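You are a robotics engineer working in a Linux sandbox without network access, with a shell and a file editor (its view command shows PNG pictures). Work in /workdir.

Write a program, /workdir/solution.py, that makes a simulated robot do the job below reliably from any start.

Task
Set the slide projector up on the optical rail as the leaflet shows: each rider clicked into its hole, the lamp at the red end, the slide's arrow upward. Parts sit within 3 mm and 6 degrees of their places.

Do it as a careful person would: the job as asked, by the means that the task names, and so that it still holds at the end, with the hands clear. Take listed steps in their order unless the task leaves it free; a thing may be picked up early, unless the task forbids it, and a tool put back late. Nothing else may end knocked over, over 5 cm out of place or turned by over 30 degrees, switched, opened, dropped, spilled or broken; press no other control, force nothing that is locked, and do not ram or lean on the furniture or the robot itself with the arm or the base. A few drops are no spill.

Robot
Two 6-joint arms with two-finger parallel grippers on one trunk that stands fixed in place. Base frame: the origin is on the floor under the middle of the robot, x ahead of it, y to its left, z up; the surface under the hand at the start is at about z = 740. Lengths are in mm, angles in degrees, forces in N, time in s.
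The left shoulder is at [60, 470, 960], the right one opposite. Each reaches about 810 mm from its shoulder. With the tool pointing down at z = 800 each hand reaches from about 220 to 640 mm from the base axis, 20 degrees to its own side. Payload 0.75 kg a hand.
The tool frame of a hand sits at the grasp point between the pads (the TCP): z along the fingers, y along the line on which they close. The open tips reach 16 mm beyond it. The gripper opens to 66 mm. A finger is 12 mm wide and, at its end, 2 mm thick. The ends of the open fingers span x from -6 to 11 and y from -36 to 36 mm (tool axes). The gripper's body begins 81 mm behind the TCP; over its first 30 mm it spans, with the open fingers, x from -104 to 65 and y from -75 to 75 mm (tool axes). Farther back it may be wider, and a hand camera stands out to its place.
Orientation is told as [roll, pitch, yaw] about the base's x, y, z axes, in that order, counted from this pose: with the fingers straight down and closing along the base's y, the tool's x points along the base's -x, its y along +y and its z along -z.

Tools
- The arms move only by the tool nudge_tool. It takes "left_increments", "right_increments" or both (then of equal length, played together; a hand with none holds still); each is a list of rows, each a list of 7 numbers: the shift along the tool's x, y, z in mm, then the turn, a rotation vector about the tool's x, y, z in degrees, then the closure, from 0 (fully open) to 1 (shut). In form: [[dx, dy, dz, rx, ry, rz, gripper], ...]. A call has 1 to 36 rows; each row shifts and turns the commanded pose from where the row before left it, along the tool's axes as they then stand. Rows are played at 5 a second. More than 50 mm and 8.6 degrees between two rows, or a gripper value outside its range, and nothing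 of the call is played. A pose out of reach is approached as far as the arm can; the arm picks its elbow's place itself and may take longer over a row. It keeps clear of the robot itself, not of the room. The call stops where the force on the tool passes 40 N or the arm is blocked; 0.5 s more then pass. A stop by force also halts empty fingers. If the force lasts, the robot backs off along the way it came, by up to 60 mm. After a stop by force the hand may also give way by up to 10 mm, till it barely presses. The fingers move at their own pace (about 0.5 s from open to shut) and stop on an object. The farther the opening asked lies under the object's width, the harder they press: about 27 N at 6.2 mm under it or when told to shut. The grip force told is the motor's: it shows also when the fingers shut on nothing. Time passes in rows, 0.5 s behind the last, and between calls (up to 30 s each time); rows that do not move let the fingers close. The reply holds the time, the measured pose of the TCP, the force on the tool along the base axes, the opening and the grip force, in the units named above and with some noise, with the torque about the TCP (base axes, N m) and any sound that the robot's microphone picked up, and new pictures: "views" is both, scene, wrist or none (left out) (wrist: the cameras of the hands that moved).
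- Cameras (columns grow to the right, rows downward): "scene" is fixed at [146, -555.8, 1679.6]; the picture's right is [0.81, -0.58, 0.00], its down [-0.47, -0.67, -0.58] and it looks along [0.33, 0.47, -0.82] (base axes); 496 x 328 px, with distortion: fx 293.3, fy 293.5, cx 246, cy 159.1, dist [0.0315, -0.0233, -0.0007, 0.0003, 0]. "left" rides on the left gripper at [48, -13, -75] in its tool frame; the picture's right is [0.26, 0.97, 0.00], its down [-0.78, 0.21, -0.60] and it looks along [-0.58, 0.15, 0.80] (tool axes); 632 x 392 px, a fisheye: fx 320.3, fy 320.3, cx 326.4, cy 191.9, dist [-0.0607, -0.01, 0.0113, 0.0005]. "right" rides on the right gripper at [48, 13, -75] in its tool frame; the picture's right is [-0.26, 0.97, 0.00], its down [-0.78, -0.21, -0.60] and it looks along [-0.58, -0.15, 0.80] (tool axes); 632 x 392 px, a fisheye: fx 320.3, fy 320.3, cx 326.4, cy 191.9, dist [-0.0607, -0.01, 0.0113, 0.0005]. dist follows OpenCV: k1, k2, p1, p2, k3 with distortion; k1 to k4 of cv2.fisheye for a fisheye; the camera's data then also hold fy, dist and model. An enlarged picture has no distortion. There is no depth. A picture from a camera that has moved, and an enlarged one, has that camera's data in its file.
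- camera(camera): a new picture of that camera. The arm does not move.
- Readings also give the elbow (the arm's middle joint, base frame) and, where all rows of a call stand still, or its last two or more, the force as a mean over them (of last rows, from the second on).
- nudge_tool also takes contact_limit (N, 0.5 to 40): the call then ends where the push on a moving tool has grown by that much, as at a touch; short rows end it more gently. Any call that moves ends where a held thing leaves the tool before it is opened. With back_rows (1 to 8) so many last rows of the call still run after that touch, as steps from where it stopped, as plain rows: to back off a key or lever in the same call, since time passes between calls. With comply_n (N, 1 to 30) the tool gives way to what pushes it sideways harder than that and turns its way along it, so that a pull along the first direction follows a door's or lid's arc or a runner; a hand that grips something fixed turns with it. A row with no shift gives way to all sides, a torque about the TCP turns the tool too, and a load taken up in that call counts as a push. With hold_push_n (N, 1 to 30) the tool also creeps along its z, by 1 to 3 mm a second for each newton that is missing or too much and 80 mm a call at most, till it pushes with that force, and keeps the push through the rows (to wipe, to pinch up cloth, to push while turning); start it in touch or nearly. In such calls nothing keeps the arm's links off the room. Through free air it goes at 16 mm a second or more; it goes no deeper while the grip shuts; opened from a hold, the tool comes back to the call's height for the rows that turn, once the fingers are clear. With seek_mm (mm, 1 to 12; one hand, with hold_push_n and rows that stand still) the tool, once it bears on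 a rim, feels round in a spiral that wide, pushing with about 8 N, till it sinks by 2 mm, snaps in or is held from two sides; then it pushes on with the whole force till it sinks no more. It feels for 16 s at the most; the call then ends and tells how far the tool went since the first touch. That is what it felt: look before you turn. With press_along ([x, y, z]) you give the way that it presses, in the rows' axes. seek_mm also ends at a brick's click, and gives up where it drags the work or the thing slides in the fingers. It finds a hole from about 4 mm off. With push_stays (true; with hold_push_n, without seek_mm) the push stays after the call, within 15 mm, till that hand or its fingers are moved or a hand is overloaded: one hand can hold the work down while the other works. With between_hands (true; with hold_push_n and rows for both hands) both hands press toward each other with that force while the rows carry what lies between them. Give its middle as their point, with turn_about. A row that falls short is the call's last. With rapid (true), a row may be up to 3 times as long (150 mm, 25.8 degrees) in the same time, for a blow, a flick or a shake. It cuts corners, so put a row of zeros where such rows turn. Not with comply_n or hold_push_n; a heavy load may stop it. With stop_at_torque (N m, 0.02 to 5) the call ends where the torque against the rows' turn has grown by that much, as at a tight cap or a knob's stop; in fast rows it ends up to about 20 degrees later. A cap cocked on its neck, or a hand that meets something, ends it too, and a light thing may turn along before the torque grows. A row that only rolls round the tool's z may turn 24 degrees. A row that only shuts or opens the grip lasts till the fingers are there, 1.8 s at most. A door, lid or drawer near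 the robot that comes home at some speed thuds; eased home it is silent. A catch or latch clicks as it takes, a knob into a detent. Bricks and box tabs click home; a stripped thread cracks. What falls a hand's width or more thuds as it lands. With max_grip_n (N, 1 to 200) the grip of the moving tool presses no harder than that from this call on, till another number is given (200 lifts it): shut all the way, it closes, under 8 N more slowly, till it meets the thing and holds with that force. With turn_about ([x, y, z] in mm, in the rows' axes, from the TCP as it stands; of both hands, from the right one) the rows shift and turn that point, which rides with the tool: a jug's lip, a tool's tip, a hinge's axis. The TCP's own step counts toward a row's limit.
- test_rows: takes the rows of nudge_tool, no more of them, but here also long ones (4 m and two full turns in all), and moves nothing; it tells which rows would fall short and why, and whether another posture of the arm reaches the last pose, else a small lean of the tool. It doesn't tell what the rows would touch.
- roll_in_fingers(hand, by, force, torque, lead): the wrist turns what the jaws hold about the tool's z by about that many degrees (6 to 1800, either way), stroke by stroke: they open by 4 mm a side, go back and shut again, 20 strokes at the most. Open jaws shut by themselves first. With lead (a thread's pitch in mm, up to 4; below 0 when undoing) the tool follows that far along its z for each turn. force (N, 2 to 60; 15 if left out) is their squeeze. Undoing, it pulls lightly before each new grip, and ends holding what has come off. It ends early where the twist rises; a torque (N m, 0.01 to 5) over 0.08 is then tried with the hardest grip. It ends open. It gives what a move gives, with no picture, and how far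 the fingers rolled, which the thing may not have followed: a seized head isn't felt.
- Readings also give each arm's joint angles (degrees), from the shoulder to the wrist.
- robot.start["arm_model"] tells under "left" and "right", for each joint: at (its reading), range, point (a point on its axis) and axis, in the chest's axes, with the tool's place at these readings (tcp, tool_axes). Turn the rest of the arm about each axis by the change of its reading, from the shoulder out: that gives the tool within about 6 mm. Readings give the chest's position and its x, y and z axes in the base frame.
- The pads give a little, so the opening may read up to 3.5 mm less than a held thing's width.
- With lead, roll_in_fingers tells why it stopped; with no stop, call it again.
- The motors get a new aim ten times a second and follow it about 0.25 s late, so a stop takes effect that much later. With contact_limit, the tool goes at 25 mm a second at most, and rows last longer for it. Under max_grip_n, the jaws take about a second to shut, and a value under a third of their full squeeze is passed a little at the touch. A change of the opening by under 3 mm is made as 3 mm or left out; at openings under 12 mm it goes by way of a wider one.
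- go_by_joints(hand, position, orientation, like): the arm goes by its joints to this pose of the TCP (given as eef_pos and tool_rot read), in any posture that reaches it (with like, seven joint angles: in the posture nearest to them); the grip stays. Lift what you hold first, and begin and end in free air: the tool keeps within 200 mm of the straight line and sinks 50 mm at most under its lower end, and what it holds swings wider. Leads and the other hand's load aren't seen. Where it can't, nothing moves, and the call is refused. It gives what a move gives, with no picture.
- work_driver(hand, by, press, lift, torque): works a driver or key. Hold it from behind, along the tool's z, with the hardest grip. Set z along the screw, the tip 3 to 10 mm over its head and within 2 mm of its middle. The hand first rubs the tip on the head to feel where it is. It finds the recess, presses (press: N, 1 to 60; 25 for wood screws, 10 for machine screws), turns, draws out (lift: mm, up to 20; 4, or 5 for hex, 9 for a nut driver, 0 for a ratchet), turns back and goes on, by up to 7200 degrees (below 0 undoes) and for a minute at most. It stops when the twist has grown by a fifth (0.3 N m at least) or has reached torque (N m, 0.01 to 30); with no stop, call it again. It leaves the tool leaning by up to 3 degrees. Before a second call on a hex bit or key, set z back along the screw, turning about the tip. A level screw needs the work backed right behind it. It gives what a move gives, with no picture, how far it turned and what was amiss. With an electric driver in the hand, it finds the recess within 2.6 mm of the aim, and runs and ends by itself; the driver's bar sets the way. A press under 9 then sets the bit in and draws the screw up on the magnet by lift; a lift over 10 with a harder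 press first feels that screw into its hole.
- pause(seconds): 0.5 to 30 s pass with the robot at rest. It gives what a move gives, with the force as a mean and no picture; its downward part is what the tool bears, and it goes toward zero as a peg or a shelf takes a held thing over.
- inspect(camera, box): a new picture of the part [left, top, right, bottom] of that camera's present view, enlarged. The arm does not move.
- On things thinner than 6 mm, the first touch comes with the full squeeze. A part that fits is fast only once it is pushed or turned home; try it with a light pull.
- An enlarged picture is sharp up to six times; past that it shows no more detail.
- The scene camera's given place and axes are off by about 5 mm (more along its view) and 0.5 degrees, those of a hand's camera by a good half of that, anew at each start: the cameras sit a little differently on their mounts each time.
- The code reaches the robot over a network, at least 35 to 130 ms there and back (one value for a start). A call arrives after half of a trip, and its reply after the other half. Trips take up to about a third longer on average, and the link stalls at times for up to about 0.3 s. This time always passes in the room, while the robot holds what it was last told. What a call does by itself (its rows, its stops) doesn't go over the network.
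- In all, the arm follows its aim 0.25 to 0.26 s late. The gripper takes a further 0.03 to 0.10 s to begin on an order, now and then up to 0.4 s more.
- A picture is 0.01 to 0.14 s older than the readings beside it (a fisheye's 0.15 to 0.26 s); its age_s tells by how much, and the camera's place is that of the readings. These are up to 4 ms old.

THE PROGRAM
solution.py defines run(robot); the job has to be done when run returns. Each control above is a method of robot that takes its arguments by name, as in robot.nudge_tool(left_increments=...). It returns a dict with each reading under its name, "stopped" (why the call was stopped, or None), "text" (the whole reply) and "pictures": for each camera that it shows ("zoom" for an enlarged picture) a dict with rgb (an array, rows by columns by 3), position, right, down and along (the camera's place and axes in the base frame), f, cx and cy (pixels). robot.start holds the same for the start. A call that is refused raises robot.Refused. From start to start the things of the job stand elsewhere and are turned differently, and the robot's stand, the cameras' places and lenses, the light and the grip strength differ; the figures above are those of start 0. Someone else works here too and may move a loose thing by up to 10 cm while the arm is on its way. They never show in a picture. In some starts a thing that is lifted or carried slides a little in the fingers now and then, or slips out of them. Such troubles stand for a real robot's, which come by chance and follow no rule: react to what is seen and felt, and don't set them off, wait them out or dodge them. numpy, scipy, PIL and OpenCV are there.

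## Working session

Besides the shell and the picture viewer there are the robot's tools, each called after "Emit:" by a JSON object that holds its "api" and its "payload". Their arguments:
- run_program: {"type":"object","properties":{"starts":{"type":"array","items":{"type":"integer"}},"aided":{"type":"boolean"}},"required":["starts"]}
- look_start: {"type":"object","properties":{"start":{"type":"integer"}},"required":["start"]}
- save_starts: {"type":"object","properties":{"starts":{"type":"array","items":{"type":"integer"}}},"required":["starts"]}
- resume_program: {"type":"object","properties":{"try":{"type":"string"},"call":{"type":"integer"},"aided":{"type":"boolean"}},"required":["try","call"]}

Start 0 reads:
time_s: 0.0
left_eef_pos: [296.4, 192.9, 1085.6]
left_tool_rot: [0.8, 0.6, -0.2]
left_ft_force: [0.3, -0.3, 0.0]
left_moment: [0.0, 0.0, 0.02]
left_grip_width: 65.9
left_grasp_force: 0.0
left_joint angles: [49.5, 1.8, 0.0, 83.0, 0.0, 96.2, 49.3]
left_elbow: [104.9, 417.1, 1258.1]
right_eef_pos: [279.5, -71.3, 1086.1]
right_tool_rot: [-0.9, 0.5, 0.3]
right_ft_force: [0.0, -0.8, -0.7]
right_moment: [0.05, 0.0, 0.01]
right_grip_width: 65.9
right_grasp_force: 0.1
right_joint angles: [61.1, 21.9, 0.0, 54.7, 0.1, 104.5, 60.8]
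right_elbow: [141.1, -324.1, 1215.9]
chest position: [0.1, -0.2, 960.1]
chest axes: [[1.0, 0.0, 0.0], [0.0, 1.0, 0.0], [0.0, 0.0, 1.0]]
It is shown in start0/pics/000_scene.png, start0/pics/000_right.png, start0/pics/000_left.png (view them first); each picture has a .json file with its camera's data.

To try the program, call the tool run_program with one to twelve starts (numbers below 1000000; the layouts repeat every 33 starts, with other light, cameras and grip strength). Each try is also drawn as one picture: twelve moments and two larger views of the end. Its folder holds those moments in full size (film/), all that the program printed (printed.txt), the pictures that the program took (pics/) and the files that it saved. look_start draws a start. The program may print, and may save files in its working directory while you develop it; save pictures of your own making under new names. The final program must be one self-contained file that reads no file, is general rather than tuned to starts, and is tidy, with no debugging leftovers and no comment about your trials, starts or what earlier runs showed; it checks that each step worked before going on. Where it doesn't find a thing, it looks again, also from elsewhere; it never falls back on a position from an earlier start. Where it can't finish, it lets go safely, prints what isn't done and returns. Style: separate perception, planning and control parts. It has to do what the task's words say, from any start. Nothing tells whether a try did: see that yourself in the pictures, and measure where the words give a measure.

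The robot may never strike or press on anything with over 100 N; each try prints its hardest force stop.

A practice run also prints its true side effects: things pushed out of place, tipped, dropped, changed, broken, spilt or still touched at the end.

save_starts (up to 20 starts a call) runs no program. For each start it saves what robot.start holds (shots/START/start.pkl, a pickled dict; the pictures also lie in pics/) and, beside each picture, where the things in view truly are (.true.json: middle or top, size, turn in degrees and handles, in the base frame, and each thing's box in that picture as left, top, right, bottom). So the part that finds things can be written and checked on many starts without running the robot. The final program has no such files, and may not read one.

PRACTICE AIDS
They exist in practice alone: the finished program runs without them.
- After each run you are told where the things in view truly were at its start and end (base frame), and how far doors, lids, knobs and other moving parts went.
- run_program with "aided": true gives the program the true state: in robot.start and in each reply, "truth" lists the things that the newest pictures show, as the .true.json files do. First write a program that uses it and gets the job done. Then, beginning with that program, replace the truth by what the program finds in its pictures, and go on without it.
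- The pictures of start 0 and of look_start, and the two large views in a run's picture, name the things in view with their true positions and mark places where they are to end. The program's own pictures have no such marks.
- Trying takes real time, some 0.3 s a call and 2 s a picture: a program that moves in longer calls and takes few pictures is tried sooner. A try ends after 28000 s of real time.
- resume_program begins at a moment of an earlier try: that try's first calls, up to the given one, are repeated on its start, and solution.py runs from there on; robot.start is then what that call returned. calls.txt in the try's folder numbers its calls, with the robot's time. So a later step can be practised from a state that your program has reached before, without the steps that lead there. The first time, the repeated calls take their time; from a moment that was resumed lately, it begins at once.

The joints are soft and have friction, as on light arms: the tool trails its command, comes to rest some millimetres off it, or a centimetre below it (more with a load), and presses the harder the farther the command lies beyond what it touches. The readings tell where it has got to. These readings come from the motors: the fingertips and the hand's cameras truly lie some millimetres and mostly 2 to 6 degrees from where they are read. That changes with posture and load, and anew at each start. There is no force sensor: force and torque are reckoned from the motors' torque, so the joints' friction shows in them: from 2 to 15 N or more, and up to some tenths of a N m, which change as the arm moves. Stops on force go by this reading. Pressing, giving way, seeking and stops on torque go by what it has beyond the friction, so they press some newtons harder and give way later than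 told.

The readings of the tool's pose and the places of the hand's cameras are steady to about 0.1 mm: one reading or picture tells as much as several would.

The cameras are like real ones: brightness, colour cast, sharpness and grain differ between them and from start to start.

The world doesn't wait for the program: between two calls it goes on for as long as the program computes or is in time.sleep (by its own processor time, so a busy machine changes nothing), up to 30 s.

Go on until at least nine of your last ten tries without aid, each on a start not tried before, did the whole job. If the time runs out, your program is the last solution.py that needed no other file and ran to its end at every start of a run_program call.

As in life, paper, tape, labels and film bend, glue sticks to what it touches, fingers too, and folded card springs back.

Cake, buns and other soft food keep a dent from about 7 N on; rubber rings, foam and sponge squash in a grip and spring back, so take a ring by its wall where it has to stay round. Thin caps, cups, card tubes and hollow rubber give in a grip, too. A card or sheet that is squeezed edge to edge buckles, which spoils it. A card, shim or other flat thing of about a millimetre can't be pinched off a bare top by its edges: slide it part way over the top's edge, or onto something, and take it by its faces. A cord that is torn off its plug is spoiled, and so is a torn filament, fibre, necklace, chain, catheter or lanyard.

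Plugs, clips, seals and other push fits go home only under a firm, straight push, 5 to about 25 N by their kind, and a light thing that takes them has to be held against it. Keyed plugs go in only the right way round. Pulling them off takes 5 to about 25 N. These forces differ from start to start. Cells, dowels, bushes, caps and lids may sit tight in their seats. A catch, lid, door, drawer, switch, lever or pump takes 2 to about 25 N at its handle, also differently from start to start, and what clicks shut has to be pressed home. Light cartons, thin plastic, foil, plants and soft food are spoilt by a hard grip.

```bash
cd /workdir; ls -laR . | head -50; for f in start0/pics/*.json; do echo $f; cat $f; echo; done; nproc; free -g; python3 -V
```

```text
.:
total 16
drwxr-xr-x  4 agent agent 4096 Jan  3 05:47 .
drwxr-xr-x 22 root  root  4096 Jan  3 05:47 ..
drwxr-xr-x  2 agent agent 4096 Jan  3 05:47 pics
drwxr-xr-x  3 agent agent 4096 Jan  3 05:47 start0

./pics:
total 8
drwxr-xr-x 2 agent agent 4096 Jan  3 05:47 .
drwxr-xr-x 4 agent agent 4096 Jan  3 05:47 ..

./start0:
total 12
drwxr-xr-x 3 agent agent 4096 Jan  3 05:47 .
drwxr-xr-x 4 agent agent 4096 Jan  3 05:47 ..
drwxr-xr-x 2 agent agent 4096 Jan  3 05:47 pics

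./start0/pics:
total 968
drwxr-xr-x 2 agent agent   4096 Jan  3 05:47 .
drwxr-xr-x 3 agent agent   4096 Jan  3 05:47 ..
-rw-r--r-- 1 agent agent    271 Jan  1  1970 000_left.json
-rw-r--r-- 1 agent agent 375449 Jan  1  1970 000_left.png
-rw-r--r-- 1 agent agent    273 Jan  1  1970 000_right.json
-rw-r--r-- 1 agent agent 345805 Jan  1  1970 000_right.png
-rw-r--r-- 1 agent agent    273 Jan  1  1970 000_scene.json
-rw-r--r-- 1 agent agent 243501 Jan  1  1970 000_scene.png
start0/pics/000_left.json
{"position": [249.0, 179.2, 1161.4], "right": [-0.2523, 0.9675, 0.0147], "down": [0.7826, 0.1951, 0.5911], "along": [0.5691, 0.1606, -0.8065], "f": 320.3, "cx": 326.4, "cy": 191.9, "fy": 320.3, "dist": [-0.0607, -0.01, 0.0113, 0.0005], "model": "fisheye", "age_s": 0.221}
start0/pics/000_right.json
{"position": [232.6, -57.9, 1159.8], "right": [0.2522, 0.9675, -0.0189], "down": [0.7816, -0.1922, 0.5934], "along": [0.5705, -0.1644, -0.8047], "f": 320.3, "cx": 326.4, "cy": 191.9, "fy": 320.3, "dist": [-0.0607, -0.01, 0.0113, 0.0005], "model": "fisheye", "age_s": 0.205}
start0/pics/000_scene.json
{"position": [146.0, -555.8, 1679.6], "right": [0.815, -0.5794, 0.0], "down": [-0.4734, -0.666, -0.5765], "along": [0.334, 0.4698, -0.8171], "f": 293.3, "cx": 246.0, "cy": 159.1, "fy": 293.5, "dist": [0.0315, -0.0233, -0.0007, 0.0003, 0], "model": "radial", "age_s": 0.083}
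2
               total        used        free      shared  buff/cache   available
Mem:               3           0           3           0           0           3
Swap:              0           0           0
Python 3.13.15
```

View /workdir/start0/pics/000_scene.png

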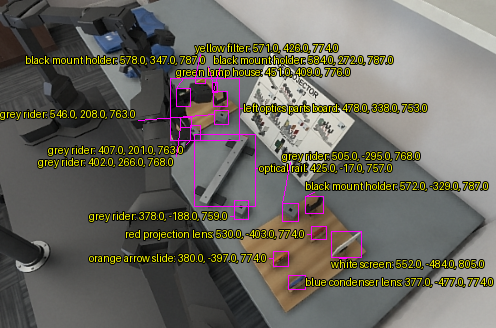

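View /workdir/start0/pics/000_right.png

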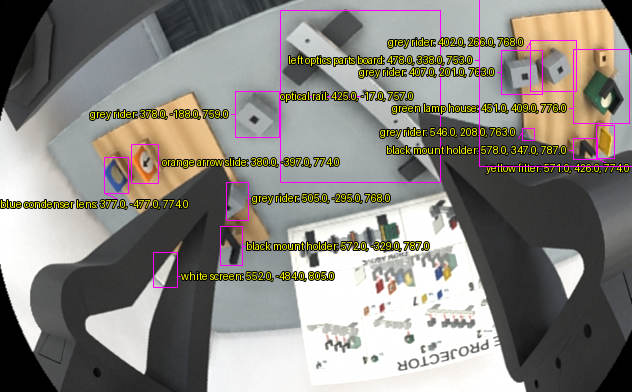

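View /workdir/start0/pics/000_left.png

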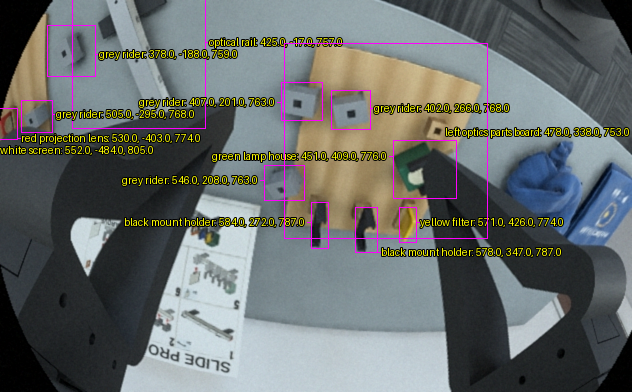

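Emit:
{"api": "save_starts", "payload": {"starts": [0,1,2,3,4,5,6,7,8,9,10,11,12,13,14,15,16,17,18,19]}}

```text
shots/0: start.pkl, pics/000_scene.true.json, pics/000_right.true.json, pics/000_left.true.json
shots/1: start.pkl, pics/000_scene.true.json, pics/000_right.true.json, pics/000_left.true.json
shots/2: start.pkl, pics/000_scene.true.json, pics/000_right.true.json, pics/000_left.true.json
shots/3: start.pkl, pics/000_scene.true.json, pics/000_right.true.json, pics/000_left.true.json
shots/4: start.pkl, pics/000_scene.true.json, pics/000_right.true.json, pics/000_left.true.json
shots/5: start.pkl, pics/000_scene.true.json, pics/000_right.true.json, pics/000_left.true.json
shots/6: start.pkl, pics/000_scene.true.json, pics/000_right.true.json, pics/000_left.true.json
shots/7: start.pkl, pics/000_scene.true.json, pics/000_right.true.json, pics/000_left.true.json
shots/8: start.pkl, pics/000_scene.true.json, pics/000_right.true.json, pics/000_left.true.json
shots/9: start.pkl, pics/000_scene.true.json, pics/000_right.true.json, pics/000_left.true.json
shots/10: start.pkl, pics/000_scene.true.json, pics/000_right.true.json, pics/000_left.true.json
shots/11: start.pkl, pics/000_scene.true.json, pics/000_right.true.json, pics/000_left.true.json
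shots/12: start.pkl, pics/000_scene.true.json, pics/000_right.true.json, pics/000_left.true.json
shots/13: start.pkl, pics/000_scene.true.json, pics/000_right.true.json, pics/000_left.true.json
shots/14: start.pkl, pics/000_scene.true.json, pics/000_right.true.json, pics/000_left.true.json
shots/15: start.pkl, pics/000_scene.true.json, pics/000_right.true.json, pics/000_left.true.json
shots/16: start.pkl, pics/000_scene.true.json, pics/000_right.true.json, pics/000_left.true.json
shots/17: start.pkl, pics/000_scene.true.json, pics/000_right.true.json, pics/000_left.true.json
shots/18: start.pkl, pics/000_scene.true.json, pics/000_right.true.json, pics/000_left.true.json
shots/19: start.pkl, pics/000_scene.true.json, pics/000_right.true.json, pics/000_left.true.json
```

Emit:
{"api": "look_start", "payload": {"start": 0}}

```text
time_s: 0.0
left_eef_pos: [296.4, 192.9, 1085.6]
left_tool_rot: [0.8, 0.6, -0.2]
left_ft_force: [0.3, -0.3, 0.0]
left_moment: [0.0, 0.0, 0.02]
left_grip_width: 65.9
left_grasp_force: 0.0
left_joint angles: [49.5, 1.8, 0.0, 83.0, 0.0, 96.2, 49.3]
left_elbow: [104.9, 417.1, 1258.1]
right_eef_pos: [279.5, -71.3, 1086.1]
right_tool_rot: [-0.9, 0.5, 0.3]
right_ft_force: [0.0, -0.8, -0.7]
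right_moment: [0.05, 0.0, 0.01]
right_grip_width: 65.9
right_grasp_force: 0.1
right_joint angles: [61.1, 21.9, 0.0, 54.7, 0.1, 104.5, 60.8]
right_elbow: [141.1, -324.1, 1215.9]
chest position: [0.1, -0.2, 960.1]
chest axes: [[1.0, 0.0, 0.0], [0.0, 1.0, 0.0], [0.0, 0.0, 1.0]]
pictures: runs/002_start0/pics/000_scene.png, runs/002_start0/pics/000_right.png, runs/002_start0/pics/000_left.png
```

```bash
cd /workdir; ls -R shots/0 runs; cat shots/0/pics/000_scene.true.json; echo; python3 -c "
import pickle
d=pickle.load(open('shots/0/start.pkl','rb'))
for k,v in d.items():
    if k=='pictures':
        for c,p in v.items(): print(c,{a:(b if a!='rgb' else b.shape) for a,b in p.items()})
    else: print(k,v)
"; python3 -c "
import cv2, scipy, numpy, PIL; print(cv2.__version__, scipy.__version__, numpy.__version__, PIL.__version__)"; pip list 2>/dev/null; which gcc g++ cc
```

```text
runs:
002_start0

runs/002_start0:
pics

runs/002_start0/pics:
000_left.json
000_left.png
000_right.json
000_right.png
000_scene.json
000_scene.png

shots/0:
pics
start.pkl

shots/0/pics:
000_left.json
000_left.png
000_left.true.json
000_right.json
000_right.png
000_right.true.json
000_scene.json
000_scene.png
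000_scene.true.json
{"time_s": 0.0, "things": [{"name": "optical rail", "centre": [425.0, -17.0, 757.0], "size": [329.0, 120.0, 34.0], "yaw": -151.0, "tilt": 0, "foot_top_z": [740.0, 774.0], "box": [194, 134, 255, 206]}, {"name": "green lamp house", "centre": [451.0, 409.0, 776.0], "size": [54.0, 60.0, 92.0], "yaw": 137.0, "tilt": 90, "foot_top_z": [749.0, 803.0], "box": [176, 88, 190, 106]}, {"name": "black mount holder", "centre": [584.0, 272.0, 787.0], "size": [14.0, 60.0, 76.0], "yaw": -85.0, "tilt": 0, "foot_top_z": [749.0, 825.0], "box": [213, 91, 227, 106]}, {"name": "black mount holder", "centre": [578.0, 347.0, 787.0], "size": [14.0, 60.0, 76.0], "yaw": -85.0, "tilt": 0, "foot_top_z": [749.0, 825.0], "box": [212, 82, 217, 92]}, {"name": "black mount holder", "centre": [572.0, -329.0, 787.0], "size": [14.0, 60.0, 76.0], "yaw": -92.0, "tilt": 0, "foot_top_z": [749.0, 825.0], "box": [305, 196, 323, 213]}, {"name": "white screen", "centre": [552.0, -484.0, 805.0], "size": [12.0, 90.0, 112.0], "yaw": -92.0, "tilt": 0, "foot_top_z": [749.0, 861.0], "box": [331, 231, 361, 257]}, {"name": "yellow filter", "centre": [571.0, 426.0, 774.0], "size": [6.0, 50.0, 50.0], "yaw": -85.0, "tilt": 0, "foot_top_z": [749.0, 799.0], "box": [195, 78, 205, 83]}, {"name": "blue condenser lens", "centre": [377.0, -477.0, 774.0], "size": [6.0, 50.0, 50.0], "yaw": -92.0, "tilt": 0, "foot_top_z": [749.0, 799.0], "box": [288, 275, 305, 289]}, {"name": "orange arrow slide", "centre": [380.0, -397.0, 774.0], "size": [6.0, 50.0, 50.0], "yaw": -92.0, "tilt": 0, "foot_top_z": [749.0, 799.0], "box": [273, 251, 288, 266]}, {"name": "red projection lens", "centre": [530.0, -403.0, 774.0], "size": [6.0, 50.0, 50.0], "yaw": -92.0, "tilt": 0, "foot_top_z": [749.0, 799.0], "box": [311, 226, 326, 239]}, {"name":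 "grey rider", "centre": [407.0, 201.0, 763.0], "size": [32.0, 44.0, 38.0], "yaw": -172.0, "tilt": 14, "foot_top_z": [740.0, 787.0], "box": [190, 125, 200, 140]}, {"name": "grey rider", "centre": [546.0, 208.0, 763.0], "size": [32.0, 44.0, 38.0], "yaw": 41.0, "tilt": 14, "foot_top_z": [740.0, 787.0], "box": [214, 110, 228, 124]}, {"name": "grey rider", "centre": [402.0, 266.0, 768.0], "size": [32.0, 44.0, 38.0], "yaw": -153.0, "tilt": 0, "foot_top_z": [749.0, 787.0], "box": [180, 117, 191, 127]}, {"name": "grey rider", "centre": [378.0, -188.0, 759.0], "size": [32.0, 44.0, 38.0], "yaw": -62.0, "tilt": 0, "foot_top_z": [740.0, 778.0], "box": [234, 200, 248, 219]}, {"name": "grey rider", "centre": [505.0, -295.0, 768.0], "size": [32.0, 44.0, 38.0], "yaw": -161.0, "tilt": 0, "foot_top_z": [749.0, 787.0], "box": [282, 203, 298, 221]}, {"name": "left optics parts board", "centre": [478.0, 338.0, 753.0], "size": [250.0, 320.0, 27.0], "yaw": -85.0, "tilt": 0, "foot_top_z": [740.0, 767.0], "box": [170, 78, 239, 140]}]}
stopped None
text time_s: 0.0
left_eef_pos: [296.4, 192.9, 1085.6]
left_tool_rot: [0.8, 0.6, -0.2]
left_ft_force: [0.3, -0.3, 0.0]
left_moment: [0.0, 0.0, 0.02]
left_grip_width: 65.9
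left_grasp_force: 0.0
left_joint angles: [49.5, 1.8, 0.0, 83.0, 0.0, 96.2, 49.3]
left_elbow: [104.9, 417.1, 1258.1]
right_eef_pos: [279.5, -71.3, 1086.1]
right_tool_rot: [-0.9, 0.5, 0.3]
right_ft_force: [0.0, -0.8, -0.7]
right_moment: [0.05, 0.0, 0.01]
right_grip_width: 65.9
right_grasp_force: 0.1
right_joint angles: [61.1, 21.9, 0.0, 54.7, 0.1, 104.5, 60.8]
right_elbow: [141.1, -324.1, 1215.9]
chest position: [0.1, -0.2, 960.1]
chest axes: [[1.0, 0.0, 0.0], [0.0, 1.0, 0.0], [0.0, 0.0, 1.0]]
time_s 0.0
left_eef_pos [296.4, 192.9, 1085.6]
left_tool_rot [0.8, 0.6, -0.2]
left_ft_force [0.3, -0.3, 0.0]
left_moment [0.0, 0.0, 0.02]
left_grip_width 65.9
left_grasp_force 0.0
left_joint angles [49.5, 1.8, 0.0, 83.0, 0.0, 96.2, 49.3]
left_elbow [104.9, 417.1, 1258.1]
right_eef_pos [279.5, -71.3, 1086.1]
right_tool_rot [-0.9, 0.5, 0.3]
right_ft_force [0.0, -0.8, -0.7]
right_moment [0.05, 0.0, 0.01]
right_grip_width 65.9
right_grasp_force 0.1
right_joint angles [61.1, 21.9, 0.0, 54.7, 0.1, 104.5, 60.8]
right_elbow [141.1, -324.1, 1215.9]
chest position [0.1, -0.2, 960.1]
chest axes [[1.0, 0.0, 0.0], [0.0, 1.0, 0.0], [0.0, 0.0, 1.0]]
scene {'position': array([ 146. , -555.8, 1679.6]), 'right': array([ 0.815 , -0.5794,  0.    ]), 'down': array([-0.4734, -0.666 , -0.5765]), 'along': array([ 0.334 ,  0.4698, -0.8171]), 'f': 293.3, 'cx': 246.0, 'cy': 159.1, 'fy': 293.5, 'dist': array([ 0.0315, -0.0233, -0.0007,  0.0003,  0.    ]), 'model': 'radial', 'age_s': 0.083, 'rgb': (328, 496, 3)}
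right {'position': array([ 232.6,  -57.9, 1159.8]), 'right': array([ 0.2522,  0.9675, -0.0189]), 'down': array([ 0.7816, -0.1922,  0.5934]), 'along': array([ 0.5705, -0.1644, -0.8047]), 'f': 320.3, 'cx': 326.4, 'cy': 191.9, 'fy': 320.3, 'dist': array([-0.0607, -0.01  ,  0.0113,  0.0005]), 'model': 'fisheye', 'age_s': 0.205, 'rgb': (392, 632, 3)}
left {'position': array([ 249. ,  179.2, 1161.4]), 'right': array([-0.2523,  0.9675,  0.0147]), 'down': array([0.7826, 0.1951, 0.5911]), 'along': array([ 0.5691,  0.1606, -0.8065]), 'f': 320.3, 'cx': 326.4, 'cy': 191.9, 'fy': 320.3, 'dist': array([-0.0607, -0.01  ,  0.0113,  0.0005]), 'model': 'fisheye', 'age_s': 0.221, 'rgb': (392, 632, 3)}
arm_model {'left': {'at': [49.52, 1.82, 0.0, 82.96, 0.03, 96.23, 49.3], 'range': [[-175.0, 175.0], [-104.0, 70.0], [0.0, 0.0], [2.0, 178.0], [-175.0, 175.0], [-105.0, 126.0], [-175.0, 175.0]], 'point': [[60.0, 470.0, -48.0], [60.0, 470.0, 0.0], [60.0, 470.0, 0.0], [104.8, 417.5, 298.0], [234.1, 266.0, 316.1], [298.8, 190.2, 325.2], [297.5, 191.6, 220.5]], 'axis': [[0.0, 0.0, -1.0], [0.7606, 0.6492, 0.0], [0.0, 0.0, 0.0], [0.7606, 0.6492, 0.0], [-0.6465, 0.7575, -0.0909], [0.7606, 0.6492, -0.0005], [0.0119, -0.0132, 0.9998]], 'slides': [False, False, False, False, False, False, False], 'tcp': [296.5, 192.9, 125.5], 'tool_axes': [[-0.9999, 0.003, 0.0111], [0.0031, 0.9999, 0.0131], [-0.0111, 0.0132, -0.9999]]}, 'right': {'at': [61.12, 21.87, 0.0, 54.74, 0.06, 104.48, 60.83], 'range': [[-175.0, 175.0], [-104.0, 70.0], [0.0, 0.0], [2.0, 178.0], [-175.0, 175.0], [-105.0, 126.0], [-175.0, 175.0]], 'point': [[60.0, -470.0, -48.1], [60.0, -470.0, 0.0], [60.0, -470.0, 0.0], [140.6, -323.8, 256.2], [234.6, -153.4, 302.5], [281.6, -68.2, 325.7], [280.5, -69.9, 221.0]], 'axis': [[0.0, 0.0, 1.0], [-0.8757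, 0.4829, 0.0], [0.0, 0.0, 0.0], [-0.8757, 0.4829, 0.0], [0.4698, 0.8519, 0.2316], [-0.8758, 0.4827, 0.001], [-0.0101, -0.0162, -0.9998]], 'slides': [False, False, False, False, False, False, False], 'tcp': [279.6, -71.4, 126.0], 'tool_axes': [[-0.9999, -0.0045, 0.0094], [-0.0046, 0.9999, -0.0162], [-0.0093, -0.0162, -0.9998]]}}
4.12.0 1.16.1 2.3.5 12.3.0which: no gcc in (/usr/local/sbin:/usr/local/bin:/usr/sbin:/usr/bin:/sbin:/bin)
which: no g++ in (/usr/local/sbin:/usr/local/bin:/usr/sbin:/usr/bin:/sbin:/bin)
which: no cc in (/usr/local/sbin:/usr/local/bin:/usr/sbin:/usr/bin:/sbin:/bin)
```

Emit:
{"api": "save_starts", "payload": {"starts": [20,21,22,23,24,25,26,27,28,29,30,31,32]}}

```text
shots/20: start.pkl, pics/000_scene.true.json, pics/000_right.true.json, pics/000_left.true.json
shots/21: start.pkl, pics/000_scene.true.json, pics/000_right.true.json, pics/000_left.true.json
shots/22: start.pkl, pics/000_scene.true.json, pics/000_right.true.json, pics/000_left.true.json
shots/23: start.pkl, pics/000_scene.true.json, pics/000_right.true.json, pics/000_left.true.json
shots/24: start.pkl, pics/000_scene.true.json, pics/000_right.true.json, pics/000_left.true.json
shots/25: start.pkl, pics/000_scene.true.json, pics/000_right.true.json, pics/000_left.true.json
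shots/26: start.pkl, pics/000_scene.true.json, pics/000_right.true.json, pics/000_left.true.json
shots/27: start.pkl, pics/000_scene.true.json, pics/000_right.true.json, pics/000_left.true.json
shots/28: start.pkl, pics/000_scene.true.json, pics/000_right.true.json, pics/000_left.true.json
shots/29: start.pkl, pics/000_scene.true.json, pics/000_right.true.json, pics/000_left.true.json
shots/30: start.pkl, pics/000_scene.true.json, pics/000_right.true.json, pics/000_left.true.json
shots/31: start.pkl, pics/000_scene.true.json, pics/000_right.true.json, pics/000_left.true.json
shots/32: start.pkl, pics/000_scene.true.json, pics/000_right.true.json, pics/000_left.true.json
```

```bash
cd /workdir; mkdir -p dev tmp; cat > dev/mont.py <<'E'
import sys,pickle,cv2,numpy as np
def mont(ims,cols,scale=1):
    h=max(i.shape[0] for i in ims); w=max(i.shape[1] for i in ims)
    rows=(len(ims)+cols-1)//cols
    M=np.zeros((rows*h,cols*w,3),np.uint8)
    for k,i in enumerate(ims):
        M[k//cols*h:k//cols*h+i.shape[0],k%cols*w:k%cols*w+i.shape[1]]=i
    if scale!=1: M=cv2.resize(M,None,fx=scale,fy=scale,interpolation=cv2.INTER_CUBIC if scale>1 else cv2.INTER_AREA)
    return M
def save(n,rgb): cv2.imwrite(n,rgb[...,::-1])
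def start(s): return pickle.load(open(f'/workdir/shots/{s}/start.pkl','rb'))
E
cd dev; python3 -c "
from mont import *
save('../tmp/a.png',mont([start(s)['pictures']['scene']['rgb'] for s in range(12)],3,1.2))
save('../tmp/b.png',mont([start(0)['pictures']['scene']['rgb'] ],1,3))
save('../tmp/c.png',mont([start(s)['pictures'][c]['rgb'] for s in range(3) for c in ('right','left')],2,1.4))
"
```

```text
(no output)
```

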